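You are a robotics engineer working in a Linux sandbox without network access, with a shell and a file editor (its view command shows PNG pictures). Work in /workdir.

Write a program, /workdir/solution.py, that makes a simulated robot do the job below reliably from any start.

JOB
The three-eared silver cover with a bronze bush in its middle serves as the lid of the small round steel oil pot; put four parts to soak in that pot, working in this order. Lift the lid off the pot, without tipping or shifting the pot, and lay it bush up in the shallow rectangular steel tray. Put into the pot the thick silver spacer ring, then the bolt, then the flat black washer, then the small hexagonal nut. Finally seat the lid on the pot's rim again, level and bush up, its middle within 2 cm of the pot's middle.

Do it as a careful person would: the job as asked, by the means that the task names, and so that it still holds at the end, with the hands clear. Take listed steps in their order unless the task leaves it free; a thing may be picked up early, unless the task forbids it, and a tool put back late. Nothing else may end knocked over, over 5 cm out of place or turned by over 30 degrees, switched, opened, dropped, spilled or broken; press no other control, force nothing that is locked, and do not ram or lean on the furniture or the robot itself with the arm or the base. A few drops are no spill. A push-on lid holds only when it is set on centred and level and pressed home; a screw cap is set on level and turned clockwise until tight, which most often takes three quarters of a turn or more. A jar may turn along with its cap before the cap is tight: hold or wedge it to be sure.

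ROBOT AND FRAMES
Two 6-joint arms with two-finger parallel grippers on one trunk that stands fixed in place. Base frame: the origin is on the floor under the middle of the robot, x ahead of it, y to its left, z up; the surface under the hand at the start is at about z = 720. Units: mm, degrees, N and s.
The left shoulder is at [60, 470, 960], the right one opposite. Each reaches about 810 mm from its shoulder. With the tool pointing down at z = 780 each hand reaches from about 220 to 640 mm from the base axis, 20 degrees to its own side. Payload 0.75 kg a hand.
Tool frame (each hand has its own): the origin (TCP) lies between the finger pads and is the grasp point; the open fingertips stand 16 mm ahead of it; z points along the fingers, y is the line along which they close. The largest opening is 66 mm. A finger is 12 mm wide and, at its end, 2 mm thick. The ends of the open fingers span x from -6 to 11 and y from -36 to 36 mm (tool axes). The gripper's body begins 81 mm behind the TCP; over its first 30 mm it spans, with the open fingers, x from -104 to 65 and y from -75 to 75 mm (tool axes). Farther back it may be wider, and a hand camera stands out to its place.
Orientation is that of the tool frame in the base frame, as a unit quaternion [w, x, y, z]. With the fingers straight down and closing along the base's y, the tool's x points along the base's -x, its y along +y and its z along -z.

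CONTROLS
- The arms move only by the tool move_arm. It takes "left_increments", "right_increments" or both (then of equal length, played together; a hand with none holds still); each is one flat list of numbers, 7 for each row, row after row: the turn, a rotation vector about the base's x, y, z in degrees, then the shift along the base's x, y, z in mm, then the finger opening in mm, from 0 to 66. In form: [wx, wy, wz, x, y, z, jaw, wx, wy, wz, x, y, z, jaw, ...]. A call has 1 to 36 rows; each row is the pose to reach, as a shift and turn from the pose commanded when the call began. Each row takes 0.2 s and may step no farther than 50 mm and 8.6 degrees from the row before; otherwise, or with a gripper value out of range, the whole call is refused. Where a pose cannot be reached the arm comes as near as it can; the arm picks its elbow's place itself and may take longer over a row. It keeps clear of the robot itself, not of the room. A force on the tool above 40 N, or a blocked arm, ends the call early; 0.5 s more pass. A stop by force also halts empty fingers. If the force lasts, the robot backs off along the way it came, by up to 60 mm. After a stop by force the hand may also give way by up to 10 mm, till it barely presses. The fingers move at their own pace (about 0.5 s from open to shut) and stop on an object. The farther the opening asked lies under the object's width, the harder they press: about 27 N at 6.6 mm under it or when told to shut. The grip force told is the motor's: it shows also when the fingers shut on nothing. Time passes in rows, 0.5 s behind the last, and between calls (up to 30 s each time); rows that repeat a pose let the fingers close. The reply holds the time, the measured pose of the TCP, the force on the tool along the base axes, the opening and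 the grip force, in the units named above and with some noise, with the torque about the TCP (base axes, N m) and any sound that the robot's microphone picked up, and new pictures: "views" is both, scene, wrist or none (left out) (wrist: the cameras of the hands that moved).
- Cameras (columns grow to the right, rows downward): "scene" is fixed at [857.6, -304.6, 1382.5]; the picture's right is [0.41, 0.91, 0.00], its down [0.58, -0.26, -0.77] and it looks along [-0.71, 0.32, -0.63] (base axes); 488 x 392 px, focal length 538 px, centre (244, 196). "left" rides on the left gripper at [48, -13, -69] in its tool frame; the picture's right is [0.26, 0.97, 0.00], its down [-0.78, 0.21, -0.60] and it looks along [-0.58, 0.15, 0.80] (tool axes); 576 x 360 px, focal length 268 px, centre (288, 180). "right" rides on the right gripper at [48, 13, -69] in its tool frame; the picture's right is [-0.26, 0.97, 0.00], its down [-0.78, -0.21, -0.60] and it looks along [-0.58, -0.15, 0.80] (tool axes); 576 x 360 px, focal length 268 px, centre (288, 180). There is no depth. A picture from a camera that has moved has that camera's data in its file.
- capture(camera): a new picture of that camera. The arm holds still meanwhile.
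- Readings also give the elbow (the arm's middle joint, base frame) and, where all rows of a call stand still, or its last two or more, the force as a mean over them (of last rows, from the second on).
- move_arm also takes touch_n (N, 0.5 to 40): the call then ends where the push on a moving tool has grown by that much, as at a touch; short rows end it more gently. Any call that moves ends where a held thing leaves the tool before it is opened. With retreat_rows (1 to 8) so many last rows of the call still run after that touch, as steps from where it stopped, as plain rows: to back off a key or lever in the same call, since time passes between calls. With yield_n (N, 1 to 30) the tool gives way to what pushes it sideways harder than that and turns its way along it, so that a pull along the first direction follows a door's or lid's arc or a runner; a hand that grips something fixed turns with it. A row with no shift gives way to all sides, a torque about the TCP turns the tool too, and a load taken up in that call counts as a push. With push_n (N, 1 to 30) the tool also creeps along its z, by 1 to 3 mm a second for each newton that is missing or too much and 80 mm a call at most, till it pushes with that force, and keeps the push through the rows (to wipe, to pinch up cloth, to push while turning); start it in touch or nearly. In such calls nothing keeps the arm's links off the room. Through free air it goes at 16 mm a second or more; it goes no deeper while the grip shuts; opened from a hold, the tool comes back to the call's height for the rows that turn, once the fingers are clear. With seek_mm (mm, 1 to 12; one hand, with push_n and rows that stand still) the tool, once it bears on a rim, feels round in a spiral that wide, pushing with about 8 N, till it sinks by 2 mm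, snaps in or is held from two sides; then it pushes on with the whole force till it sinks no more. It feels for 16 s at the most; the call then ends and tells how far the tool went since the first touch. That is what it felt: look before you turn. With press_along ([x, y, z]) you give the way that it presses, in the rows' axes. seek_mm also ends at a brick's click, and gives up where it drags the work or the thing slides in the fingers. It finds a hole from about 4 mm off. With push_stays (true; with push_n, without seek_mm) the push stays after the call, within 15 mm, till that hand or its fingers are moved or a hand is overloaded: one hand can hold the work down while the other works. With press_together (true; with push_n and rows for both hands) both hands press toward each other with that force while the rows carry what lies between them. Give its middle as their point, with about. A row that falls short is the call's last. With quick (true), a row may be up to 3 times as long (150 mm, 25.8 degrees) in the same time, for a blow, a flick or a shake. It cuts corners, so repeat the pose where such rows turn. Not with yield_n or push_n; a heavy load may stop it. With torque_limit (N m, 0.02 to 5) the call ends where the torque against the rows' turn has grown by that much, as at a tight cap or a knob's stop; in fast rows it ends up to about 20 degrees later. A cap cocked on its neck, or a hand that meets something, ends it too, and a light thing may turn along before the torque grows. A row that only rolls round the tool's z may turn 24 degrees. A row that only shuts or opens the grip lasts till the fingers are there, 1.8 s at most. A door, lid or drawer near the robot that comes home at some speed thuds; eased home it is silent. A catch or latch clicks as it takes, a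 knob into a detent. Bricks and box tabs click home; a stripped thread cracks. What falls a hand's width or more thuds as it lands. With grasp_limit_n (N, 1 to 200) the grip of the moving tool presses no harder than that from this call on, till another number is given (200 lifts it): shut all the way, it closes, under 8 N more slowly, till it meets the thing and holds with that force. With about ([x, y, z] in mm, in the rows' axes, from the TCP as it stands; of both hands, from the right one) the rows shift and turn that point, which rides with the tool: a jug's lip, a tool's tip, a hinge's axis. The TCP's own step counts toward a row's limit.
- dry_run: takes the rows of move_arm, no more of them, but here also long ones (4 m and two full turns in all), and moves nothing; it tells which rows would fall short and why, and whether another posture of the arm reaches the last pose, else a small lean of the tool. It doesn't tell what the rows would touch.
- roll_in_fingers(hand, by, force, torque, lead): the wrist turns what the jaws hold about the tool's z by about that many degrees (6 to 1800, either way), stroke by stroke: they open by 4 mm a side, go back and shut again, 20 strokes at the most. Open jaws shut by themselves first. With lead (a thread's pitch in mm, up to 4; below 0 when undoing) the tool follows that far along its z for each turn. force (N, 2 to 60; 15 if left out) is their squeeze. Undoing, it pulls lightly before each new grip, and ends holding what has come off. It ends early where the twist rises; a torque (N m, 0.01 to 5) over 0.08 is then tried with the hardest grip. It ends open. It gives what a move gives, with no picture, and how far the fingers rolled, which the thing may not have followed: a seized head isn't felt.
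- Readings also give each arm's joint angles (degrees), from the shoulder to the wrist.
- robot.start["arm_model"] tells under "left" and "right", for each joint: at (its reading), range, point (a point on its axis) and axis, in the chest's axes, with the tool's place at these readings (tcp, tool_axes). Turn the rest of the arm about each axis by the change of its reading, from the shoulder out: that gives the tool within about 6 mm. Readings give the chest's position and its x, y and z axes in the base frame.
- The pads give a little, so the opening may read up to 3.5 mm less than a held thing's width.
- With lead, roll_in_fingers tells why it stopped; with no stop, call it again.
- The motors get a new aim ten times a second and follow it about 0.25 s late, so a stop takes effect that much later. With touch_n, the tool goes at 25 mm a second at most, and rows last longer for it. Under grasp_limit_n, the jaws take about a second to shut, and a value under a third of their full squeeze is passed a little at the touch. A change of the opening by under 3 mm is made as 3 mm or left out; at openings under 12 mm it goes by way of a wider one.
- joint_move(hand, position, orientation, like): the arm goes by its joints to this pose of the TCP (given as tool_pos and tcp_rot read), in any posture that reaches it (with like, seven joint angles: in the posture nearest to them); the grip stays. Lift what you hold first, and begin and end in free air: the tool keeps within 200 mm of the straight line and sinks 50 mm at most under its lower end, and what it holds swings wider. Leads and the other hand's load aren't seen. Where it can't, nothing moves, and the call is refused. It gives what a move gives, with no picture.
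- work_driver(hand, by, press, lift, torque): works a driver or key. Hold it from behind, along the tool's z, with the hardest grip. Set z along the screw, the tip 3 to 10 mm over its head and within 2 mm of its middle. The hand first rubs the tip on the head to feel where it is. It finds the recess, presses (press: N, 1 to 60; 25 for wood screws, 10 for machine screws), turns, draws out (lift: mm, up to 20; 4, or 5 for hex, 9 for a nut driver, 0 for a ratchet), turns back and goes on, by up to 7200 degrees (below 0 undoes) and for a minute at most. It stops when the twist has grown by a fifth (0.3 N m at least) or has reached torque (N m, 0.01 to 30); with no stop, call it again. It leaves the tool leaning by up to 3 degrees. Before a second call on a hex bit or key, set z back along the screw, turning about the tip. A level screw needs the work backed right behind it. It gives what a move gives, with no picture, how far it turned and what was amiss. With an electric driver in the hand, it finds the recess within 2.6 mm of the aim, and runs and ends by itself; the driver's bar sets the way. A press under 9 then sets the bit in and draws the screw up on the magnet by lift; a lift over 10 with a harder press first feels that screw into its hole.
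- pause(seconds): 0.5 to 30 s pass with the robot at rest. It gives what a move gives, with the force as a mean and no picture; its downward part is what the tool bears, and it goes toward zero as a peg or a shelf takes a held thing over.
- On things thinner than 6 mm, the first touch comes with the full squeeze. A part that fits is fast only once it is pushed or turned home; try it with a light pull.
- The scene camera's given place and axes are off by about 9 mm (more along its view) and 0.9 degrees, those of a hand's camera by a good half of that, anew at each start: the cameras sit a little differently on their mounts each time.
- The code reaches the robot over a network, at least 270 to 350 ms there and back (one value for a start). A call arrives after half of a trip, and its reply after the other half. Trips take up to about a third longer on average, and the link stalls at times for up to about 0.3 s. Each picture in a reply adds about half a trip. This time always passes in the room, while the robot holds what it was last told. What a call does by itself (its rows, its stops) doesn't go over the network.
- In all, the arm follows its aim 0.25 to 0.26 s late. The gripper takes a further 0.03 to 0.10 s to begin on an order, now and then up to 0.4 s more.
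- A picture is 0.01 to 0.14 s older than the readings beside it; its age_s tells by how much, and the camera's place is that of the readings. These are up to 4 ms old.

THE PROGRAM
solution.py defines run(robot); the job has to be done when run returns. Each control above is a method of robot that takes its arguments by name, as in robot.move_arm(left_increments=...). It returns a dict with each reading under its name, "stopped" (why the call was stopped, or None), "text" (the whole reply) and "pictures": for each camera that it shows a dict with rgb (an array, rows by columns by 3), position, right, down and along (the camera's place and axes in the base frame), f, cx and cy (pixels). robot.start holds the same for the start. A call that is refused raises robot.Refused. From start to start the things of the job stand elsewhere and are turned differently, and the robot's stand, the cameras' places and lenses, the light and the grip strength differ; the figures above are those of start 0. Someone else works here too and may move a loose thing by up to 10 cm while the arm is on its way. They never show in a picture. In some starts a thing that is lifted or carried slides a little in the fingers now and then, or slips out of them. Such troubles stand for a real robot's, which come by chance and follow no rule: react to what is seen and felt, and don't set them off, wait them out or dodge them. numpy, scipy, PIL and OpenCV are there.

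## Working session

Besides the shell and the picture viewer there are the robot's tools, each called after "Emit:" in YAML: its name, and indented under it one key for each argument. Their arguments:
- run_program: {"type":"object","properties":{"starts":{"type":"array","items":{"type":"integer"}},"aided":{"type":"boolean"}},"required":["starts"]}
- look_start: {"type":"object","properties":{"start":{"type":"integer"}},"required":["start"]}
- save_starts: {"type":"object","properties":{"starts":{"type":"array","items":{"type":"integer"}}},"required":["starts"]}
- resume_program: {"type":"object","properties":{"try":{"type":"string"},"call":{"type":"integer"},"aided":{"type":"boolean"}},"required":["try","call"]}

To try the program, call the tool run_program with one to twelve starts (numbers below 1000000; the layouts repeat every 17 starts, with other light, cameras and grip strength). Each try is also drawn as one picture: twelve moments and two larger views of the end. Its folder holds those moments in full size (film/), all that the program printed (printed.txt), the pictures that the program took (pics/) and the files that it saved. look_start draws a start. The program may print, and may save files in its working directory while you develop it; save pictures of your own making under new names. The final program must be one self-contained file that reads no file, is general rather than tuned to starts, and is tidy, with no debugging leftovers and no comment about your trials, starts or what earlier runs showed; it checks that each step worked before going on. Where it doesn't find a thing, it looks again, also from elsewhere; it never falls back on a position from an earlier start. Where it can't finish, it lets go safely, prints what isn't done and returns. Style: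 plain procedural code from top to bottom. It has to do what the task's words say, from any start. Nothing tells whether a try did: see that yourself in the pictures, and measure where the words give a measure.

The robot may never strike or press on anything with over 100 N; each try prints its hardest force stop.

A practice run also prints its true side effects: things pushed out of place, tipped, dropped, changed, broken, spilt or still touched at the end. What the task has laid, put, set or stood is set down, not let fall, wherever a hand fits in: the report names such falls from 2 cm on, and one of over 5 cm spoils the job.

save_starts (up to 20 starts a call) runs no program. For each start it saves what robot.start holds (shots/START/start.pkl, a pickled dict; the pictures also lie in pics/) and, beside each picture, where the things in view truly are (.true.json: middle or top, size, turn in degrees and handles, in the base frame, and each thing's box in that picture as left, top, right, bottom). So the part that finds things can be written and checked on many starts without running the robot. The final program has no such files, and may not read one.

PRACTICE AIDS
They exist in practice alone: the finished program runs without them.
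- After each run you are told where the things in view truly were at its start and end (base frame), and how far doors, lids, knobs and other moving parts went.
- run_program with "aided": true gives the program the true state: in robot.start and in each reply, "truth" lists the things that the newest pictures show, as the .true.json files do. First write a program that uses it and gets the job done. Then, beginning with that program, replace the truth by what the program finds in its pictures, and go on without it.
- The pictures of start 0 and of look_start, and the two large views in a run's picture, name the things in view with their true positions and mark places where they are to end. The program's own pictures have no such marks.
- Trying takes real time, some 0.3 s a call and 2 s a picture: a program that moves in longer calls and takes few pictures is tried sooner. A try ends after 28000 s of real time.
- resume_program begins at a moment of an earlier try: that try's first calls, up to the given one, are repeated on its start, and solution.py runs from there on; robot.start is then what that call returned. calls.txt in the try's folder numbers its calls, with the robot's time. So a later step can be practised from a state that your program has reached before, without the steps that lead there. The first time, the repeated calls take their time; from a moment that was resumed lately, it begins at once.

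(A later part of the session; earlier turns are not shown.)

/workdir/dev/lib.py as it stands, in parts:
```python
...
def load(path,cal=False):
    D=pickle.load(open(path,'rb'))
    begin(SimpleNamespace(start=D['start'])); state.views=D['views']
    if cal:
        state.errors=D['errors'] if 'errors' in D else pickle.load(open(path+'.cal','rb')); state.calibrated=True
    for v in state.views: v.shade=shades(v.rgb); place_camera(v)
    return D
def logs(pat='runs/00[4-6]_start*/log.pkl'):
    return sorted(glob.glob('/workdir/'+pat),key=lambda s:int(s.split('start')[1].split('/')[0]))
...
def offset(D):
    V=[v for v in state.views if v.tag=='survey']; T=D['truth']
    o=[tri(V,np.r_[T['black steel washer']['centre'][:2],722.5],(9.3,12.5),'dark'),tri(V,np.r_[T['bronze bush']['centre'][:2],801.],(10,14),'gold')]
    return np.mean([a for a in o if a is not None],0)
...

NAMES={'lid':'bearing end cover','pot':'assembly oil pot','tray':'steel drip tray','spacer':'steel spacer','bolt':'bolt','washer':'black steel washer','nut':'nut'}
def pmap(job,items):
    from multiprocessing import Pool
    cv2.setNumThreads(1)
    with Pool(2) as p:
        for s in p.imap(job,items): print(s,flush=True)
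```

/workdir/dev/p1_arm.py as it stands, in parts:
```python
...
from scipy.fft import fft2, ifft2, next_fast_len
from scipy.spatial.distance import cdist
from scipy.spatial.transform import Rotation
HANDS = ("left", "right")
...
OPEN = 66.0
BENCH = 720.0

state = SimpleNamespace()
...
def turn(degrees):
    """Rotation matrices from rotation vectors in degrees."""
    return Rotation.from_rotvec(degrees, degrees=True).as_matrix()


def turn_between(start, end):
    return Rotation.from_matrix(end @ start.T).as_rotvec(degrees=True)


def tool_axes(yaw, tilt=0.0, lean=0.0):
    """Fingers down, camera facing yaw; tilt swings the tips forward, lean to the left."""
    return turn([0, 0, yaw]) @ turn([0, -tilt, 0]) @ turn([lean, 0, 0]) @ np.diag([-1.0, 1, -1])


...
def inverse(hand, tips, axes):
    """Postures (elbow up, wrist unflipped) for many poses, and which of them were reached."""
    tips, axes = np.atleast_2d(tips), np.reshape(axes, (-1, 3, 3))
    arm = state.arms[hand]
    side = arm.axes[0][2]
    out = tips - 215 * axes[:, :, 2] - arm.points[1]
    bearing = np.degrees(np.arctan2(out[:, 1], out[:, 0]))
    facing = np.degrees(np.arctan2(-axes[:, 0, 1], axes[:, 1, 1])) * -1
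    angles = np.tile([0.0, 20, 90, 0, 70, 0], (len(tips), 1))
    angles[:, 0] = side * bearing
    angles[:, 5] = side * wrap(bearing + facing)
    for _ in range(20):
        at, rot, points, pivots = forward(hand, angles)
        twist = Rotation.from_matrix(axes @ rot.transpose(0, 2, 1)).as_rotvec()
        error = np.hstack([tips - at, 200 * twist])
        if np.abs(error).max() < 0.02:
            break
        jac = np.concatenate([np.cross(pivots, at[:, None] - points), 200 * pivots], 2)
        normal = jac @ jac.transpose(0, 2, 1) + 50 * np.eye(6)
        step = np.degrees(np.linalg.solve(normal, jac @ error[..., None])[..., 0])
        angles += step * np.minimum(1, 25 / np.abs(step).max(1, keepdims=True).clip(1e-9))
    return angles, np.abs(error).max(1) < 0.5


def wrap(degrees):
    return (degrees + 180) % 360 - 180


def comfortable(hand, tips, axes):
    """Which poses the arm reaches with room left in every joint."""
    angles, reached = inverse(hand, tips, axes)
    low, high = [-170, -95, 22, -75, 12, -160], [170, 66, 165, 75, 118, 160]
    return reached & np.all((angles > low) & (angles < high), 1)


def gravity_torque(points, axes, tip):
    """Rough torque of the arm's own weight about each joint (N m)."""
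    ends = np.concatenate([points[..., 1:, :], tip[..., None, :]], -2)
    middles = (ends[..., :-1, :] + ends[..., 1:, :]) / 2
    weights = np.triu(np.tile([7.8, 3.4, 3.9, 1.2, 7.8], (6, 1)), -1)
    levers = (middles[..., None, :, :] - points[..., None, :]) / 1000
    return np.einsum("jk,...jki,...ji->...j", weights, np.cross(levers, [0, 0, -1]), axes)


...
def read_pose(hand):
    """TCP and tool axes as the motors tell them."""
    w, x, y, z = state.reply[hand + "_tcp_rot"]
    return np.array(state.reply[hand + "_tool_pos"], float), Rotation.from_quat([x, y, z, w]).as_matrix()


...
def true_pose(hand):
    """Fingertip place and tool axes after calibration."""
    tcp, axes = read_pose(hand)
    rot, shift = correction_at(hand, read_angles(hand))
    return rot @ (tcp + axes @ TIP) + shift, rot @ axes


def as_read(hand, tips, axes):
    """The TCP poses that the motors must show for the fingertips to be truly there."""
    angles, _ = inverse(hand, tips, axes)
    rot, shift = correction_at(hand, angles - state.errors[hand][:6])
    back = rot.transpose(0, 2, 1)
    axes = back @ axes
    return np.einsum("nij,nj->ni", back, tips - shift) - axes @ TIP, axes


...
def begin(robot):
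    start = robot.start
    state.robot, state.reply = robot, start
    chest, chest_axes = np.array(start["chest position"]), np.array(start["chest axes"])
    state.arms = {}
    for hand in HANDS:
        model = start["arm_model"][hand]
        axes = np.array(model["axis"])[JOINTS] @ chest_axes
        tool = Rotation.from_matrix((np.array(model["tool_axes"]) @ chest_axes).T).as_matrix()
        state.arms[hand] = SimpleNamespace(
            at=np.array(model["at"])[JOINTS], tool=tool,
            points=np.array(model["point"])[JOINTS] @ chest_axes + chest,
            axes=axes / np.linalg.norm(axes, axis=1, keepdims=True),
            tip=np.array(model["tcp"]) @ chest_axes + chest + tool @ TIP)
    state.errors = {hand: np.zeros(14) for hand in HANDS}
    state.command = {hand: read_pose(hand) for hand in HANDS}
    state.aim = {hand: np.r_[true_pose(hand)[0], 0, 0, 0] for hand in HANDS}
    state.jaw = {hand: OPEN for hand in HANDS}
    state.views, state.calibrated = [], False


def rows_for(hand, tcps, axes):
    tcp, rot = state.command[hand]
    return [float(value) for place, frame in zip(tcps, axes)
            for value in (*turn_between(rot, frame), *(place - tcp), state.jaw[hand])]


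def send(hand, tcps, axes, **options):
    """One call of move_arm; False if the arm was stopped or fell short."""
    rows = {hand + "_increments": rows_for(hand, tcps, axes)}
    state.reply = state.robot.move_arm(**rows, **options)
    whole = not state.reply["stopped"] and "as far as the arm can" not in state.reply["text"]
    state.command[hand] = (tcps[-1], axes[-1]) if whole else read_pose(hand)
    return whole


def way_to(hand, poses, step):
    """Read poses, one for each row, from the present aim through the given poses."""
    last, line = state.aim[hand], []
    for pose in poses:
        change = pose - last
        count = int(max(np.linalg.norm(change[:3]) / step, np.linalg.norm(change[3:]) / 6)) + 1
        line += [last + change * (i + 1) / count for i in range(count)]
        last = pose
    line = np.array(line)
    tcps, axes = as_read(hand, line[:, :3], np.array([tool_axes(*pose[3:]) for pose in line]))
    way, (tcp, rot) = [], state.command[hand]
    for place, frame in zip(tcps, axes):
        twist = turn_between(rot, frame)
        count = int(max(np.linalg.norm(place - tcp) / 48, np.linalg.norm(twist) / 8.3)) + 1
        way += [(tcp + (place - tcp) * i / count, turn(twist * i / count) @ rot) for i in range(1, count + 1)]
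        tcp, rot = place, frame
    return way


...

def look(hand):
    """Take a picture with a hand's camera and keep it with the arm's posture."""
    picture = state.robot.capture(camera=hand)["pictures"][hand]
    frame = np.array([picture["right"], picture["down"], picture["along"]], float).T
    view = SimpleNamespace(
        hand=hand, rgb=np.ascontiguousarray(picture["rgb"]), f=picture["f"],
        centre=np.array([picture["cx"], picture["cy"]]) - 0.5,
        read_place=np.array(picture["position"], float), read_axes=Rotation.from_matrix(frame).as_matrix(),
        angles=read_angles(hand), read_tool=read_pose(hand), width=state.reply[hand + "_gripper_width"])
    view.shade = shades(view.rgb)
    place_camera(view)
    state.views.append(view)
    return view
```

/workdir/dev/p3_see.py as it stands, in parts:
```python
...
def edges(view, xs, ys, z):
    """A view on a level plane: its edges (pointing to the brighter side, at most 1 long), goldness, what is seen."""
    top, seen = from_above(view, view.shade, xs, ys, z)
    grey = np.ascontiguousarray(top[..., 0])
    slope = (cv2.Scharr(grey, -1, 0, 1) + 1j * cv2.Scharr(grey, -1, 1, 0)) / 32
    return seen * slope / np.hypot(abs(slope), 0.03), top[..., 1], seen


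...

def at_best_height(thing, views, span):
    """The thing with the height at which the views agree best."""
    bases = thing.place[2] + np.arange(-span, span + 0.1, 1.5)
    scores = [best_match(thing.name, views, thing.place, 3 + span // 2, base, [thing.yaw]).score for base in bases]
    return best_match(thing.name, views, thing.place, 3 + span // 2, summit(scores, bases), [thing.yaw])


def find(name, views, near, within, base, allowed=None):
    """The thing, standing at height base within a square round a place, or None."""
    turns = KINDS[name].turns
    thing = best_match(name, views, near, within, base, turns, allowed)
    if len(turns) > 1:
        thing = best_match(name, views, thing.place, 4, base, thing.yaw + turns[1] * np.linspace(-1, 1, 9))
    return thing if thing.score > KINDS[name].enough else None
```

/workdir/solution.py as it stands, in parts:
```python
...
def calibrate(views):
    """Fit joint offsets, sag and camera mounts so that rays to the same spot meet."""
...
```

```bash
cd /workdir && python3 - <<'E'
s=open('/workdir/dev/p1_arm.py').read()
i=s.index("def way_to("); j=s.index("def look(hand)")
s=s[:i]+'''def within_reach(hand, pose):
    """The pose, drawn toward the shoulder if the arm would have to stretch out fully for it."""
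    out = pose[:3] - 215 * tool_axes(*pose[3:])[:, 2] - state.arms[hand].points[1]
    spare = np.sqrt(max(LONGEST ** 2 - out[2] ** 2, 1.0)) / np.hypot(*out[:2])
    return pose - np.r_[out[:2] * max(1 - spare, 0), 0, 0, 0, 0]


def way_to(hand, poses, step, lag):
    """Read poses, one for each row, from the present aim through the given poses, easing into each."""
    last, line = state.aim[hand], []
    for pose in poses:
        change = pose - last
        count = int(1.5 * max(np.linalg.norm(change[:3]) / step, np.linalg.norm(change[3:]) / 8)) + 1
        line += [within_reach(hand, last + change * np.sin(np.pi / 2 * (i + 1) / count) ** 2) for i in range(count)]
        last = pose
    line = np.array(line)
    tcps, axes = as_read(hand, line[:, :3], tool_axes(*line[:, 3:].T))
    way, (tcp, rot) = [], state.command[hand]
    for place, frame in zip(tcps + lag[:3], turn(lag[3:]) @ axes):
        twist = turn_between(rot, frame)
        count = int(max(np.linalg.norm(place - tcp) / 48, np.linalg.norm(twist) / 8.5)) + 1
        way += [(tcp + (place - tcp) * i / count, turn(twist * i / count) @ rot) for i in range(1, count + 1)]
        tcp, rot = place, frame
    return way


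def follow(hand, poses, step, lag=np.zeros(6), rest=1):
    """Go through poses (fingertip x, y, z, then yaw, tilt, lean); False if that was cut short."""
    way = way_to(hand, poses, step, lag)
    way += [way[-1]] * rest
    state.aim[hand] = within_reach(hand, poses[-1])
    for i in range(0, len(way), 20):
        if not send(hand, *zip(*way[i:i + 20])):
            state.aim[hand] = pose_now(hand)
            return False
    return True


def move(hand, *poses, step=32.0, rest=1):
    """A move through free air. After a stop it goes on more slowly and a little higher."""
    poses = [np.array(pose, float) for pose in poses]
    for attempt in range(3):
        if follow(hand, poses, step / (1 + attempt), rest=rest):
            return
        poses = [state.aim[hand] + 15 * UP, poses[-1]]
    raise RuntimeError(f"the {hand} arm is stopped on its way")


def lag_now(hand):
    """Shift and turn by which the soft joints stay behind their command."""
    (tcp, axes), (sent_tcp, sent_axes) = read_pose(hand), state.command[hand]
    return np.r_[sent_tcp - tcp, turn_between(axes, sent_axes)]


def sink_to(hand, pose):
    """Start a descent in free air and learn how far the arm trails on it."""
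    move(hand, pose, step=12, rest=2)
    state.lag[hand] = lag_now(hand)


def lower(hand, pose):
    """Go on down, asking for as much more as the arm trails. Returns how far above the pose it stays."""
    whole = follow(hand, [pose], 7, state.lag[hand], rest=2)
    short = true_pose(hand)[0][2] - pose[2]
    if whole and short < 1.5:
        state.lag[hand] = lag_now(hand)
    return short


def rise(hand, by):
    """Go straight up from a descent; the arm now trails the other way."""
    follow(hand, [pose_now(hand) + by * UP], 9, -state.lag[hand])


def set_jaw(hand, opening):
    state.jaw[hand] = float(opening)
    tcp, axes = state.command[hand]
    send(hand, [tcp] * 3, [axes] * 3)


'''+s[j:]
s=s.replace('''def as_read(hand''','''def pose_now(hand):
    """The true pose as fingertip x, y, z, then yaw, tilt, lean."""
    tip, axes = true_pose(hand)
    yaw, pitch, lean = Rotation.from_matrix(axes @ DOWN).as_euler("ZYX", degrees=True)
    aim = state.aim[hand][3]
    return np.r_[tip, aim + wrap(yaw - aim), -pitch, lean]


def as_read(hand''')
s=s.replace('''    return turn([0, 0, yaw]) @ turn([0, -tilt, 0]) @ turn([lean, 0, 0]) @ np.diag([-1.0, 1, -1])''','''    angles = np.stack(np.broadcast_arrays(yaw, np.negative(tilt), lean), -1)
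    return Rotation.from_euler("ZYX", angles, degrees=True).as_matrix() @ DOWN''')
s=s.replace('''BENCH = 720.0
''','''BENCH = 720.0   # roughly; it is measured in the pictures
LONGEST = 594.0     # farthest that the wrist is sent from the shoulder
DOWN = np.diag([-1.0, 1, -1])
UP = np.array([0.0, 0, 1, 0, 0, 0])
''')
s=s.replace('''    facing = np.degrees(np.arctan2(-axes[:, 0, 1], axes[:, 1, 1])) * -1
''','''    facing = np.degrees(np.arctan2(-axes[:, 0, 1], axes[:, 1, 1]))
''').replace("wrap(bearing + facing)","wrap(bearing - facing)")
i=s.index("def comfortable("); j=s.index("def gravity_torque")
s=s[:i]+'''def strain(hand, poses):
    """How awkward each pose is for the arm; endless where it has no room left in a joint."""
    angles, reached = inverse(hand, poses[:, :3], tool_axes(*poses[:, 3:].T))
    low, high = [-170, -95, 25, -75, 14, -160], [170, 66, 165, 75, 118, 160]
    _, _, elbow, forearm, wrist, roll = angles.T
    cost = (np.maximum(50 - elbow, 0) / 12) ** 2 + (np.maximum(35 - wrist, 0) / 12) ** 2
    cost += (forearm / 50) ** 2 + (roll / 90) ** 2
    return np.where(reached & np.all((angles > low) & (angles < high), 1), cost, np.inf)


'''+s[j:]
s=s.replace("    state.views, state.calibrated = [], False\n","    state.lag = {hand: np.zeros(6) for hand in HANDS}\n    state.views, state.calibrated = [], False\n")
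s=s.replace("from scipy.spatial.distance","from scipy.spatial.distance")
open('/workdir/dev/p1_arm.py','w').write(s)
E
cat > dev/p4_plan.py <<'E'


# ------------------------------------------------------------------ planning

def grip(width, opening, height, radius, top, period, tilt, lean, slant):
    """Across the fingers; their opening on the way down; their height over the thing's foot; its size;
    the turn after which it grips alike; and how many degrees of tilt, lean and slant it readily bears."""
    return SimpleNamespace(width=width, opening=opening, height=height, radius=radius, top=top, period=period,
                           tilt=tilt, lean=lean, slant=slant)


GRIPS = {
    "lid": grip(52, 66, 10.5, 50, 31, 0, 12, 2, 0.01),
    "spacer": grip(42, 58, 9, 21, 16, 0, 10, 4, 5),
    "bolt": grip(10, 26, 0.5, 31, 17, 180, 12, 9, 6),
    "washer": grip(25, 40, 0, 12.5, 3, 0, 4, 1, 25),
    "nut": grip(16, 32, 0.5, 9.5, 8, 60, 10, 5, 25),
}
POT_RADIUS, POT_INSIDE, POT_HEIGHT, FLOOR = 40.0, 37.0, 50.0, 3.0


def map_clutter(views):
    """Points where the views agree on an edge: the outlines of whatever stands on the bench."""
    xs, ys, heights = np.arange(200.0, 740, 2), np.arange(-500.0, 500, 2), np.arange(0.0, 110, 4)
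    agreement = []
    for height in heights:
        total, own, count = 0, 0, 0
        for view in views:
            signed, _, seen = edges(view, xs, ys, state.bench + height)
            total, own, count = total + signed, own + abs(signed) ** 2, count + seen.astype(int)
        agreement.append((abs(total) ** 2 - own) / np.maximum(count * (count - 1), 20))
    i, j = np.nonzero(np.max(agreement, 0) > 0.57)
    points = np.c_[xs[i], ys[j], state.bench + heights[np.argmax(agreement, 0)[i, j]]]
    for name, thing in state.things.items():
        if name in GRIPS:
            points = points[np.hypot(*(points - thing.place)[:, :2].T) > GRIPS[name].radius + 5]
    return points[np.unique(points // 5, axis=0, return_index=True)[1]]


def circle(middle, radius, count=24):
    angles = np.linspace(0, 2 * np.pi, count, endpoint=False)
    return middle + radius * np.c_[np.cos(angles), np.sin(angles), np.zeros(count)]


def obstacles(near, besides):
    """Top points of the clutter and of the job's things round a place."""
    points = [state.clutter]
    for name, thing in state.things.items():
        if name == "pot" and name not in besides:
            points.append(circle(thing.place + [0, 0, POT_HEIGHT], POT_RADIUS, 48))
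        if name == "bolt" and name not in besides:
            along = np.linspace(-29, 29, 9)[:, None] * turn([0, 0, thing.yaw])[:, 0]
            points += [circle(thing.place + [0, 0, 17] + step, 9, 6) for step in along]
        elif name in GRIPS and name not in besides:
            points.append(circle(thing.place + [0, 0, GRIPS[name].top], GRIPS[name].radius))
    points = np.vstack(points)
    return points[np.hypot(*(points - near[:3])[:, :2].T) < 150]


def gaps(points, poses, opening):
    """For each pose, the distances from the gripper to the points; below zero where it is in their way."""
    local = np.einsum("npi,nij->npj", points - poses[:, None, :3], tool_axes(*poses[:, 3:].T))
    x, y, back = local[..., 0], abs(local[..., 1]), -local[..., 2]
    fingers = np.max([-back, (-4.5 - 0.44 * back - x) / 1.09, (x - 4.5 - 0.25 * back) / 1.03,
                      (y - opening / 2 - 1 - np.minimum(0.53 * back, 29)) / 1.13], 0)
    body = np.max([82 - back, -112 - x, x - 64, y - 78], 0)
    return np.minimum(fingers, body)


def room(points, poses, opening):
    """The gap to the nearest few points, so that a single false point counts little."""
    far = np.full((len(poses), 4), 99.0)
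    return np.sort(np.hstack([gaps(points, poses, opening), far]), 1)[:, :4].mean(1)


def crowding(points, poses, opening):
    """The cost of coming close to the points, or of reaching over things that may be taller than they look."""
    feet = np.c_[points[:, :2], state.bench + 0.4 * (points[:, 2] - state.bench)]
    tall = points[points[:, 2] > state.bench + 28]
    cost = (np.maximum(11 - room(np.vstack([points, feet]), poses, opening), 0) / 2.5) ** 2
    cost += np.maximum(-room(np.c_[tall[:, :2], np.full(len(tall), state.bench + 160)], poses, opening), 0) / 40
    edge = np.array([[186, y, z] for y in np.arange(-520, 520, 25) for z in (780, 805, 830)], float)
    return cost + (np.maximum(-gaps(edge, poses, opening).min(1), 0) / 4) ** 2


def backed(pose, by):
    """Poses drawn back along their fingers."""
    pose = np.array(pose, float)
    pose[..., :3] -= by * tool_axes(*pose[..., 3:].T)[..., 2]
    return pose


def stances(hand, tip, yaws, tilts, leans, highest):
    """The poses with the fingertips at a place that the arm can hold there and above it, and their costs."""
    bearing = np.degrees(np.arctan2(*(tip - state.arms[hand].points[1])[1::-1]))
    poses = np.array([[*tip, bearing + wrap(yaw - bearing), tilt, lean]
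                      for yaw in yaws for tilt in tilts for lean in leans])
    above = poses.copy()
    above[:, 2] = highest
    cost = np.maximum(strain(hand, poses), strain(hand, above))
    return poses[np.isfinite(cost)], cost[np.isfinite(cost)]


def plans(thing, goal, hands):
    """Ways to take a thing and to set it down with its foot at goal, best first: hand and the two poses."""
    model, found = GRIPS[thing.name], []
    every_yaw, tilts = np.arange(0.0, 360, 10), np.arange(-12.0, 37, 3)
    yaws = thing.yaw + np.arange(0, 360, model.period) if model.period else every_yaw
    leans = np.arange(-24.0, 25, 6) if model.period else [0.0]
    carry = state.bench + POT_HEIGHT + 25 + model.height
    for hand in hands:
        takes, take_cost = stances(hand, thing.place + [0, 0, model.height], yaws, tilts, leans, thing.place[2] + 45)
        puts, put_cost = stances(hand, goal + [0, 0, model.height], every_yaw, tilts, leans, carry)
        if not len(takes) or not len(puts):
            continue
        take_cost += (takes[:, 4] / model.tilt) ** 2 + (takes[:, 5] / model.lean) ** 2
        take_cost += crowding(obstacles(thing.place, [thing.name]), takes, model.opening)
        put_cost += (puts[:, 4] / 12) ** 2 + (puts[:, 5] / 8) ** 2
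        put_cost += crowding(obstacles(goal, [thing.name, "pot"]), puts, model.width + 8)
        slant = cdist(takes[:, 4:], puts[:, 4:]) / model.slant
        swing = cdist(takes[:, 3:4], puts[:, 3:4]) / (25 if thing.name == "lid" else 120)
        cost = take_cost[:, None] + put_cost + slant ** 2 + swing ** 2
        found += [(row.min(), hand, take, puts[row.argmin()]) for take, row in zip(takes, cost) if row.min() < 1000]
    return [plan[1:] for plan in sorted(found, key=lambda plan: plan[0])]


def allowed(hand, pose):
    """Whether the robot's own check lets the hand come down to a pose."""
    line = np.array([state.aim[hand], within_reach(hand, backed(pose, 150)), backed(pose, 40), pose])
    rows = rows_for(hand, *as_read(hand, line[1:, :3], tool_axes(*line[1:, 3:].T)))
    return "would fall short" not in state.robot.dry_run(**{hand + "_increments": rows})["text"]


def seat_in_pot(name, pose, lowest):
    """The pose moved to where the fingers get deepest into the pot, with room for them and the part."""
    model, pot = GRIPS[name], state.things["pot"].place
    rim = circle(pot + [0, 0, POT_HEIGHT], POT_INSIDE, 72)
    free = max(POT_INSIDE - model.radius - 6, 0)
    shifts = [shift for shift in np.mgrid[-9:10, -9:10].reshape(2, -1).T if np.hypot(*shift) <= free]
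    for z in np.arange(lowest, pot[2] + POT_HEIGHT):
        poses = np.array([[*(pot[:2] + shift), z, *pose[3:]] for shift in shifts])
        gap = gaps(rim, poses, model.width + 5).min(1)
        if gap.max() > 2.5:
            break
    return poses[np.argmax(np.minimum(gap, 7) - 0.05 * np.hypot(*np.transpose(shifts)))]


def viewpoints(hand, target, count):
    """Easy poses, well apart, from which the hand's camera sees a place in front of its fingers."""
    bearing = np.degrees(np.arctan2(*(target - state.arms[hand].points[1])[1::-1]))
    poses = np.array([[0, 0, 0, bearing + yaw, tilt, lean] for yaw in range(-60, 61, 20)
                      for tilt in range(-20, 41, 10) for lean in range(-20, 21, 10)], float)
    poses[:, :3] = target + tool_axes(*poses[:, 3:].T) @ [25, 0, -175]
    cost = strain(hand, poses) + (poses[:, 4] / 25) ** 2 + (poses[:, 5] / 25) ** 2 + 99 * (poses[:, 0] < 220)
    chosen = []
    while len(chosen) < count and cost.min() < 99:
        chosen.append(poses[cost.argmin()])
        cost = cost + np.maximum(110 - np.linalg.norm(poses[:, :3] - chosen[-1][:3], axis=1), 0) / 15
    return chosen
E
cat > dev/p5_job.py <<'E'


# ------------------------------------------------------------------- the job

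PARTS = ("spacer", "bolt", "washer", "nut")
# the right hand's poses for looking over the bench; the left hand's mirror them
SURVEY = [(300, -290, 950, -20, -15, 0), (290, -290, 970, 80, -20, 0), (360, -190, 980, 50, -20, 0),
          (280, -130, 970, 80, -25, 0), (440, -110, 930, 150, 0, 0), (330, -30, 970, 50, -5, 0),
          (330, -50, 880, 20, 20, 20), (340, -150, 860, 10, 0, -20), (430, -130, 930, -70, 0, 0),
          (320, -130, 980, 20, -25, 0)]
PARKED = (320, -330, 980, 0, 0, 0)
MIRROR = {"left": np.array([1.0, -1, 1, -1, 1, -1]), "right": np.ones(6)}


def other(hand):
    return HANDS[hand == "left"]


def travel(hand, pose):
    """Take an empty hand to a pose, above everything on the bench, with the other hand out of the way."""
    park(other(hand))
    start, end = state.aim[hand].copy(), np.array(pose, float)
    start[2] = max(start[2], state.bench + 140)
    end[2] = max(end[2], min(start[2], state.bench + 200))
    move(hand, start, end, pose, rest=2)


def park(hand):
    goal, start = PARKED * MIRROR[hand], state.aim[hand].copy()
    if not np.allclose(start, goal):
        start[2] = max(start[2], state.bench + 200)
        move(hand, start, goal)


def survey():
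    """Look over the whole bench with both hands."""
    views = []
    for hand in reversed(HANDS):
        travel(hand, SURVEY[0] * MIRROR[hand])
        for pose in SURVEY:
            move(hand, pose * MIRROR[hand], rest=2)
            views.append(look(hand))
    return views


def look_round(hand, place, count=3):
    views = []
    state.jaw[hand] = OPEN
    for pose in viewpoints(hand, place, count):
        travel(hand, pose)
        views.append(look(hand))
    return views


def on_open_bench(points):
    """Where a loose part can lie: not in the tray and not under the pot or the lid."""
    tray = state.things["tray"]
    free = box(170, 210)((points - complex(*tray.place[:2])) * np.exp(-1j * np.radians(tray.yaw))) > 0
    for name in ("pot", "lid"):
        free &= abs(points - complex(*state.things[name].place[:2])) > 46
    return free


def take_stock():
    views = survey()
    calibrate(views)
    calibrate(views)
    middle = np.array([440.0, 0.0])
    lid = at_best_height(find("lid", views, middle, 450, BENCH + POT_HEIGHT), views, 12)
    state.bench = lid.place[2] - POT_HEIGHT
    state.things = {"lid": lid, "pot": SimpleNamespace(name="pot", place=lid.place - [0, 0, POT_HEIGHT], yaw=0.0)}
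    state.things["tray"] = find("tray", views, middle, 450, state.bench)
    for name in PARTS:
        state.things[name] = find(name, views, middle, 450, state.bench, on_open_bench)
    state.clutter = map_clutter(views)


def holds(hand, name):
    return -4.5 < state.reply[hand + "_gripper_width"] - GRIPS[name].width < 3.5


def take(hand, name, pose):
    """Come down on a thing, looking on the way, and lift it a little. False if it isn't in the hand."""
    model, pose = GRIPS[name], pose.copy()
    pose[2] += 4.5 * abs(np.sin(np.radians(pose[4]))) + model.opening / 2 * abs(np.sin(np.radians(pose[5])))
    travel(hand, backed(pose, 85))
    state.jaw[hand] = model.opening
    sink_to(hand, backed(pose, 55))
    for gap in (22, 0):
        known = state.things[name]
        seen = find(name, [look(hand)], known.place, 30, known.place[2])
        if not seen:
            return False
        state.things[name] = seen
        turned = (seen.yaw - known.yaw + model.period / 2) % model.period - model.period / 2 if model.period else 0
        if np.linalg.norm(seen.place - known.place) > 10 or abs(turned) > 12:
            return False
        pose += np.r_[seen.place - known.place, turned, 0, 0]
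        if lower(hand, backed(pose, gap)) > 4:
            rise(hand, 40)
            return False
    if name == "washer":
        lower(hand, pose - 3 * UP)
    set_jaw(hand, 0)
    state.hang = true_pose(hand)[0][2] - seen.place[2]
    rise(hand, 22)
    if not holds(hand, name):
        lower(hand, pose)
        set_jaw(hand, model.opening)
        rise(hand, 40)
        return False
    return True


def carry(hand, pose):
    """Bring what the hand holds to just above a pose, over the pot's rim."""
    height = state.bench + POT_HEIGHT + 32 + state.hang
    start, end = state.aim[hand].copy(), pose.copy()
    start[2] = end[2] = height
    move(hand, start, end, step=22)
    sink_to(hand, end - 18 * UP)


def set_down(hand, pose):
    """Lower in short steps to a pose, or until something bears the load. Returns how far above it that is."""
    top = state.aim[hand][2]
    for z in np.linspace(top, pose[2], int((top - pose[2]) / 9) + 2)[1:]:
        if lower(hand, np.r_[pose[:2], z, pose[3:]]) > 2.5:
            break
    return true_pose(hand)[0][2] - pose[2]


def transfer(name, goal):
    for attempt in range(4):
        hand, grasp, put = next(plan for plan in plans(state.things[name], goal, HANDS) if allowed(*plan[:2]))
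        if take(hand, name, grasp):
            break
    else:
        raise RuntimeError("not taken")
    if name == "lid":
        put[2] = goal[2] + state.hang - 3
    else:
        put = seat_in_pot(name, put, goal[2] + state.hang)
    carry(hand, put)
    look(hand)
    set_down(hand, put)
    look(hand)
    set_jaw(hand, GRIPS[name].width + (14 if name == "lid" else 5.5))
    rise(hand, 45)
    look_round(hand, goal + [0, 0, 20])
    if name == "lid":
        state.things["lid"].place = goal
    else:
        del state.things[name]


def run(robot):
    begin(robot)
    state.bench = BENCH
    take_stock()
    pot = state.things["pot"].place
    transfer("lid", state.things["tray"].place + [0, 0, FLOOR])
    for name, height in zip(PARTS, (1, 17, 30, 30)):
        transfer(name, pot + [0, 0, FLOOR + height])
    transfer("lid", pot + [0, 0, POT_HEIGHT])
    for hand in HANDS:
        park(hand)
E
cat > dev/hook.py <<'E'


# ---- development only
import pickle, traceback, functools
np.set_printoptions(precision=1, suppress=True, linewidth=200)
_out = open('trace.txt', 'w')
_T = {}
_N = {'lid':'bearing end cover','pot':'assembly oil pot','tray':'steel drip tray','spacer':'steel spacer','bolt':'bolt','washer':'black steel washer','nut':'nut'}
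_calls = [0]
def _log(*a): print('%3d %5.1f' % (_calls[0], state.reply['time_s']), *a, file=_out, flush=True)
def _fmt(x):
    if isinstance(x, SimpleNamespace) and hasattr(x, 'score'): return '%s%s y%.0f s%.2f' % (x.name, x.place, x.yaw, x.score)
    if isinstance(x, list): return '[%d]' % len(x)
    if isinstance(x, float): return '%.1f' % x
    if callable(x): return ''
    return str(x)
def _trace(name, after=False):
    if name not in globals(): return
    f = globals()[name]
    def g(*a, **k):
        r = f(*a, **k)
        extra = ''
        if after:
            h = a[0]; extra = 'miss %s lag %s w %.1f F %s' % (pose_now(h) - state.aim[h], state.lag[h], state.reply[h + '_gripper_width'], state.reply[h + '_force'])
        _log(name, *map(_fmt, a), '->', _fmt(r), extra)
        return r
    globals()[name] = g
for _n in ('sink_to', 'lower', 'rise', 'set_jaw'): _trace(_n, True)
for _n in ('find', 'at_best_height', 'take', 'carry', 'set_down', 'seat_in_pot', 'allowed', 'transfer', 'search', 'put_lid', 'put_part', 'held_offset'): _trace(_n)
_look = look
def look(hand):
    v = _look(hand); v.tag = traceback.extract_stack()[-2].name; v.truth = dict(_T); v.call = _calls[0]
    if v.tag != 'survey': _log('look', hand, v.tag, 'view', len(state.views) - 1)
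    return v
_run = run
def run(robot):
    def note(r):
        for t in r.get('truth', []):
            if 'centre' in t:
                o = _T.get(t['name'])
                if o and t['name'] in _N.values() and (np.abs(np.subtract(o['centre'], t['centre'])).max() > 1.5 or abs(o['tilt'] - t['tilt']) > 1.5):
                    _log('   truth', t['name'], t['centre'], 'yaw', t['yaw'], 'tilt', t['tilt'])
                _T[t['name']] = t
    class R:
        start = robot.start
        Refused = robot.Refused
        def __getattr__(s, n):
            def g(**k):
                r = getattr(robot, n)(**k); _calls[0] += 1; note(r)
                if r.get('stopped') or 'as far as the arm' in r['text']: _log('STOP', r.get('stopped'), r['text'][-260:].replace('\n', ' | '))
                for line in r['text'].split('\n'):
                    if 'sound' in line or 'heard' in line: _log('SOUND', line)
                if n == 'dry_run' and 'would fall short' in r['text']: _log('DRY', r['text'][:300])
                return r
            return g
    note(robot.start)
    try:
        _run(R())
    except Exception:
        print(traceback.format_exc()[-900:])
    finally:
        for v in state.views: v.shade = v.open = None
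        pickle.dump(dict(start=robot.start, views=state.views, truth=_T, errors=state.errors, bench=state.bench,
                         things=getattr(state, 'things', None), clutter=getattr(state, 'clutter', None)), open('log.pkl', 'wb'))
E
cat > dev/build.sh <<'E'
cd /workdir; cat dev/p[0-9]_*.py > solution.py; [ "$1" = final ] || cat dev/hook.py >> solution.py; python3 -c "import ast;ast.parse(open('solution.py').read())"
E
cat > dev/t12.py <<'E'
exec(open('/workdir/dev/lib.py').read())
np.set_printoptions(precision=0)
def job(f):
    D=load(f,True); V=[v for v in state.views if v.tag=='survey']
    if os.path.exists(f+'.stock'): state.bench,state.things,state.clutter=pickle.load(open(f+'.stock','rb'))
    else:
        globals().update(survey=lambda:V,calibrate=lambda v:0); take_stock(); pickle.dump((state.bench,state.things,state.clutter),open(f+'.stock','wb'))
    s=f[23:-8]+' clutter %d'%len(state.clutter); pot=state.things['pot'].place; t=time.time()
    for n,goal in [('lid',state.things['tray'].place+[0,0,3])]+[(n,pot+[0,0,3+h]) for n,h in zip(PARTS,(1,17,30,30))]+[('lid',pot+[0,0,50])]:
        P=plans(state.things[n],goal,HANDS)
        if not P: s+='\n   %s NONE'%n; continue
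        h,a,b=P[0]
        s+='\n   %s %s %s room %.0f > %s'%(n,h[0],a,room(obstacles(a,[n]),a[None],GRIPS[n].opening)[0],b[3:])
        if n=='lid': state.things[n].place=goal
        else: c=seat_in_pot(n,b,goal[2]+GRIPS[n].height); s+=' fall %.0f shift %.0f views %d'%(c[2]-b[2],np.hypot(*(c-b)[:2]),len(viewpoints(h,pot,3))); del state.things[n]
    return s+' %.0fs'%(time.time()-t)
pmap(job,logs())
E
time python3 dev/t12.py
```

```text
0 clutter 6246
   lid l [398. -43. 778.  10.  30.   0.] room 9 > [90. 30.  0.]
   spacer r [323. -96. 726.  70.   0.   0.] room 11 > [120.   0.   0.] fall 22 shift 1 views 3
   bolt r [ 322. -325.  718.  104.   -3.    0.] room 60 > [120.  -3.   0.] fall 0 shift 0 views 3
   washer r [ 258. -215.  717.   20.   -6.    0.] room 9 > [20.  0.  0.] fall 0 shift 1 views 3
   nut r [289.  66. 718. 105.   3.   0.] room 26 > [110.   0.   0.] fall 0 shift 0 views 3
   lid l [314. 224. 731.  10.  -6.   0.] room -0 > [80. -6.  0.] 8s
1 clutter 6821
   lid l [396.   0. 781. -90.   3.   0.] room 10 > [-90.   3.   0.]
   spacer r [ 360. -167.  729.   60.    3.    0.] room 25 > [80.  3.  0.] fall 23 shift 0 views 3
   bolt r [ 468. -225.  721.   68.    9.   -6.] room 7 > [70.  6. -6.] fall 2 shift 0 views 3
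   washer r [ 246. -107.  720.    0.   -3.    0.] room 3 > [80.  3.  0.] fall 0 shift 0 views 3
   nut r [264.  -3. 721.  28.  -6.   0.] room 11 > [80.  3.  0.] fall 0 shift 0 views 3
   lid l [322. 231. 734. -90.   3.   0.] room 9 > [-90.   3.   0.] 6s
2 clutter 6987
   lid l [351.   3. 778. -80.   3.   0.] room 10 > [-80.   3.   0.]
   spacer r [467. -59. 727. 200. -12.   0.] room -1 > [120.  -9.   0.] fall 24 shift 7 views 3
   bolt r [ 398. -269.  718.  168.   -3.    0.] room 23 > [120.  -3.   0.] fall 0 shift 0 views 3
   washer r [264.   4. 718.  10.  -9.   0.] room 4 > [70.  0.  0.] fall 0 shift 1 views 3
   nut r [306. -65. 718.  80.   6.   0.] room 11 > [80.  0.  0.] fall 0 shift 0 views 3
   lid l [291. 183. 731. -80.   3.   0.] room 10 > [-80.   3.   0.] 7s
3 clutter 6920
   lid l [404. -38. 778. -30.   9.   0.] room 9 > [-20.   9.   0.]
   spacer r [ 407. -173.  727.  140.   -3.    0.] room 13 > [110.  -3.   0.] fall 23 shift 2 views 3
   bolt r [ 403. -277.  718.   85.    0.    0.] room 13 > [100.   0.   0.] fall 0 shift 0 views 3
   washer r [ 327. -138.  718.  110.    0.    0.] room 14 > [100.   0.   0.] fall 0 shift 2 views 3
   nut r [286.   1. 718.  20.   6.   0.] room 10 > [30.  3.  0.] fall 0 shift 0 views 3
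   lid l [323. 211. 731. -20.   9.   0.] room 11 > [-30.   9.   0.] 8s
4 clutter 7895
   lid r [405. -88. 778.  80.  24.   0.] room 9 > [80. 24.  0.]
   spacer r [ 373. -198.  727.   20.   -6.    0.] room 11 > [-80.  -6.   0.] fall 23 shift 5 views 3
   bolt r [ 254. -170.  718.   39.   -3.    6.] room 21 > [-10.   0.   6.] fall 1 shift 0 views 3
   washer r [ 331. -130.  718.   50.    0.    0.] room 12 > [50.  3.  0.] fall 0 shift 0 views 3
   nut r [ 317. -188.  718.   82.    0.    0.] room 27 > [80.  3.  0.] fall 0 shift 0 views 3
   lid r [293. 149. 731.  80.  24.   0.] room 3 > [80. 24.  0.] 9s
5 clutter 7775
   lid l [398. -51. 782. -70.  12.   0.] room 9 > [-80.  12.   0.]
   spacer r [ 336. -270.  731.  110.    0.    0.] room 11 > [80.  0.  0.] fall 23 shift 1 views 3
   bolt r [ 266. -333.  722.    0.   -6.    0.] room 19 > [80. -3.  0.] fall 0 shift 0 views 3
   washer r [ 255. -268.  722.    0.   -3.    0.] room 8 > [80.  0.  0.] fall 0 shift 2 views 3
   nut r [308. -68. 722.  50.   3.   0.] room 10 > [80.  0.  0.] fall 0 shift 0 views 3
   lid l [412. 114. 735. -80.  12.   0.] room 11 > [-70.  12.   0.] 7s
6 clutter 8053
   lid l [ 403.  -25.  783. -100.    6.    0.] room 10 > [-90.   6.   0.]
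   spacer r [ 341. -146.  732.  130.   -9.    0.] room 15 > [200. -12.   0.] fall 24 shift 9 views 3
   bolt r [ 384. -339.  723.   75.    6.    0.] room 10 > [40. 12.  0.] fall 0 shift 0 views 3
   washer r [272. -85. 723.  80.   0.   0.] room 18 > [50.  3.  0.] fall 0 shift 0 views 3
   nut r [360.  40. 723. 140.  -3.  -6.] room 20 > [100.   0.  -6.] fall 0 shift 0 views 3
   lid l [ 316.  296.  736. -100.    9.    0.] room 8 > [-100.    9.    0.] 8s
7 clutter 7104
   lid l [330.  -1. 779.   0. -12.   0.] room 10 > [ 10. -12.   0.]
   spacer r [ 405. -218.  728.    0.    9.    0.] room 6 > [30.  6.  0.] fall 23 shift 0 views 3
   bolt r [ 236. -228.  719.   62.  -12.   18.] room 20 > [10. -9. 12.] fall 12 shift 0 views 3
   washer r [ 292. -189.  719.   50.    0.    0.] room 32 > [40.  0.  0.] fall 0 shift 1 views 3
   nut r [268. -98. 719.   8.  -9.   6.] room 10 > [20.  0.  0.] fall 0 shift 0 views 3
   lid l [263. 189. 732.  10. -12.   0.] room 3 > [  0. -12.   0.] 6s
8 clutter 5715
   lid l [339.  49. 780.   0.  12.   0.] room 9 > [ 0. 12.  0.]
   spacer r [319. -75. 729. -10.   6.   0.] room 9 > [60.  6.  0.] fall 23 shift 0 views 3
   bolt r [ 368. -171.  720.  144.    0.    0.] room 33 > [80.  3.  0.] fall 0 shift 0 views 3
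   washer r [272.  45. 720.  20.   6.   0.] room 3 > [60.  6.  0.] fall 0 shift 0 views 3
   nut l [261. 112. 720. -58.  -9.  -6.] room 7 > [-60.  -3.   0.] fall 0 shift 0 views 3
   lid l [280. 230. 733.   0.  12.   0.] room 10 > [-10.  12.   0.] 6s
9 clutter 7773
   lid r [405. -64. 781.  60.  15.   0.] room 9 > [60. 15.  0.]
   spacer r [ 358. -160.  729.   60.    3.    0.] room 25 > [70.  3.  0.] fall 23 shift 0 views 3
   bolt r [ 382. -248.  721.   69.    0.    0.] room 15 > [110.   0.   0.] fall 0 shift 0 views 3
   washer r [ 284. -288.  720. -100.    0.    0.] room 8 > [0. 0. 0.] fall 0 shift 2 views 3
   nut r [280. -99. 721.  98.   9.   6.] room 9 > [110.   0.   0.] fall 0 shift 0 views 3
   lid r [297. 116. 734.  60.  15.   0.] room 26 > [60. 15.  0.] 9s
10 clutter 5610
   lid l [482.  53. 777.  30.  36.   0.] room 8 > [100.  36.   0.]
   spacer l [350. -90. 726. -90.  18.   0.] room 10 > [-10.  18.   0.] fall 24 shift 7 views 3
   bolt r [ 405. -278.  717.   15.    3.   18.] room 14 > [-30.   6.  24.] fall 17 shift 0 views 3
   washer l [346.  -0. 717.  -0.  -3.   0.] room 9 > [-30.   6.   0.] fall 0 shift 0 views 3
   nut l [380.  78. 717. -42.   3.   0.] room 17 > [-60.   6.   0.] fall 0 shift 0 views 3
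   lid l [411. 254. 730. 100.  36.   0.] room 1 > [30. 36.  0.] 6s
11 clutter 6768
   lid l [503. -51. 782. -40.  27.   0.] room 4 > [-70.  27.   0.]
   spacer r [ 400. -234.  730.   20.    6.    0.] room 13 > [40.  9.  0.] fall 23 shift 4 views 3
   bolt r [ 458. -216.  722.   69.    6.    0.] room 33 > [50.  9.  0.] fall 0 shift 0 views 3
   washer r [ 370. -134.  721.   40.    0.    0.] room 32 > [40.  9.  0.] fall 0 shift 4 views 3
   nut r [438. -97. 722.  15.   6.   0.] room 10 > [40.  9.  0.] fall 0 shift 0 views 3
   lid l [402. 261. 735. -70.  27.   0.] room 7 > [-40.  27.   0.] 7s
12 clutter 7330
   lid l [402. -49. 781. -50.   9.   0.] room 10 > [-40.   9.   0.]
   spacer r [ 533. -177.  729.   80.    6.    0.] room -0 > [80.  6.  0.] fall 23 shift 0 views 3
   bolt r [ 286. -132.  721.  -45.    0.    0.] room 16 > [10.  0.  0.] fall 0 shift 0 views 3
   washer r [ 259. -244.  720.   -0.   -3.    0.] room 5 > [70.  0.  0.] fall 0 shift 1 views 3
   nut r [ 337. -130.  721.   -2.    0.    0.] room 8 > [10.  3.  0.] fall 0 shift 0 views 3
   lid l [320. 248. 734. -40.   9.   0.] room 12 > [-50.   9.   0.] 7s
13 clutter 4371
   lid l [535.  30. 779.   0.  24.   0.] room 9 > [50. 24.  0.]
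   spacer l [411. -99. 727. -70.  27.   0.] room 9 > [-10.  24.   0.] fall 26 shift 8 views 3
   bolt r [ 347. -155.  719. -102.   27.    0.] room 20 > [40. 33.  0.] fall 14 shift 0 views 3
   washer l [416.  12. 718. -70.   3.   0.] room 27 > [-40.  18.   0.] fall 0 shift 11 views 3
   nut l [457. 126. 719.  35.   0.   0.] room 7 > [-40.  18.   0.] fall 0 shift 3 views 3
   lid l [566. 223. 732.  50.  24.   0.] room 4 > [ 0. 24.  0.] 6s
14 clutter 6435
   lid l [454. -19. 779. -30.  12.   0.] room 9 > [-10.  12.   0.]
   spacer r [ 441. -141.  728.   -0.    6.    0.] room 12 > [30.  9.  0.] fall 22 shift 4 views 3
   bolt r [ 400. -322.  719.   87.    3.    0.] room 35 > [50.  6.  0.] fall 0 shift 0 views 3
   washer r [306. -41. 719.  30.   0.   0.] room 21 > [40.  6.  0.] fall 0 shift 0 views 3
   nut l [ 257.   82.  719. -172.   27.   -6.] room 4 > [-60.  15.   0.] fall 0 shift 1 views 3
   lid l [385. 199. 732. -10.  12.   0.] room 11 > [-30.  12.   0.] 9s
15 clutter 7212
   lid l [ 350.   -1.  781. -100.   -3.    0.] room 10 > [-100.   -3.    0.]
   spacer r [354. -90. 729.  60.   3.   0.] room 15 > [80.  3.  0.] fall 23 shift 0 views 3
   bolt r [ 292. -259.  721.   41.   -3.    0.] room 43 > [40. -3.  0.] fall 0 shift 0 views 3
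   washer r [ 255. -138.  720.   -0.    0.    0.] room 32 > [10.  3.  0.] fall 0 shift 0 views 3
   nut l [285. -26. 721.  -3.  12.   0.] room 10 > [-60.   3.   0.] fall 0 shift 0 views 3
   lid l [ 348.  145.  734. -100.   -3.    0.] room 13 > [-100.   -3.    0.] 8s
16 clutter 3516
   lid l [550. -19. 780. -30.  30.   0.] room 9 > [30. 30.  0.]
   spacer r [ 526. -111.  729.   30.   18.    0.] room 9 > [20. 27.  0.] fall 27 shift 9 views 3
   bolt r [ 351. -210.  720.  -66.   24.    0.] room 13 > [40. 24.  0.] fall 8 shift 0 views 3
   washer r [443. -42. 720.  90.   0.   0.] room 18 > [40. 24.  0.] fall 0 shift 13 views 3
   nut l [367.  67. 720. -23.   0.   0.] room 8 > [-40.  33.   0.] fall 0 shift 13 views 3
   lid l [625. 230. 733.  30.  30.   0.] room 11 > [-30.  30.   0.] 5s
real	3m49.444s
user	6m52.072s
sys	0m23.313s
```

```bash
cd /workdir && cat > dev/t13.py <<'E'
exec(open('/workdir/dev/lib.py').read())
tiles=[]
for i in map(int,sys.argv[1:]):
    b,things,C=pickle.load(open(logs()[i]+'.stock','rb'))
    im=np.zeros((460,800,3),np.uint8); lut=cv2.applyColorMap(np.arange(256,dtype=np.uint8)[None],cv2.COLORMAP_TURBO)[0]
    for p in C[np.argsort(C[:,2])]: cv2.circle(im,(int(400-p[1]),int(660-p[0])),1,lut[int(30+(p[2]-b)*2)].tolist(),-1)
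    for n,t in things.items(): cv2.putText(im,n[0],(int(396-t.place[1]),int(664-t.place[0])),0,.5,(255,255,255),1)
    tiles.append(im)
cv2.imwrite('m.png',np.vstack([np.hstack(tiles[i:i+2]) for i in range(0,len(tiles),2)]))
E
python3 dev/t13.py 0 10 2 13 14 7
```

```text
(no output)
```

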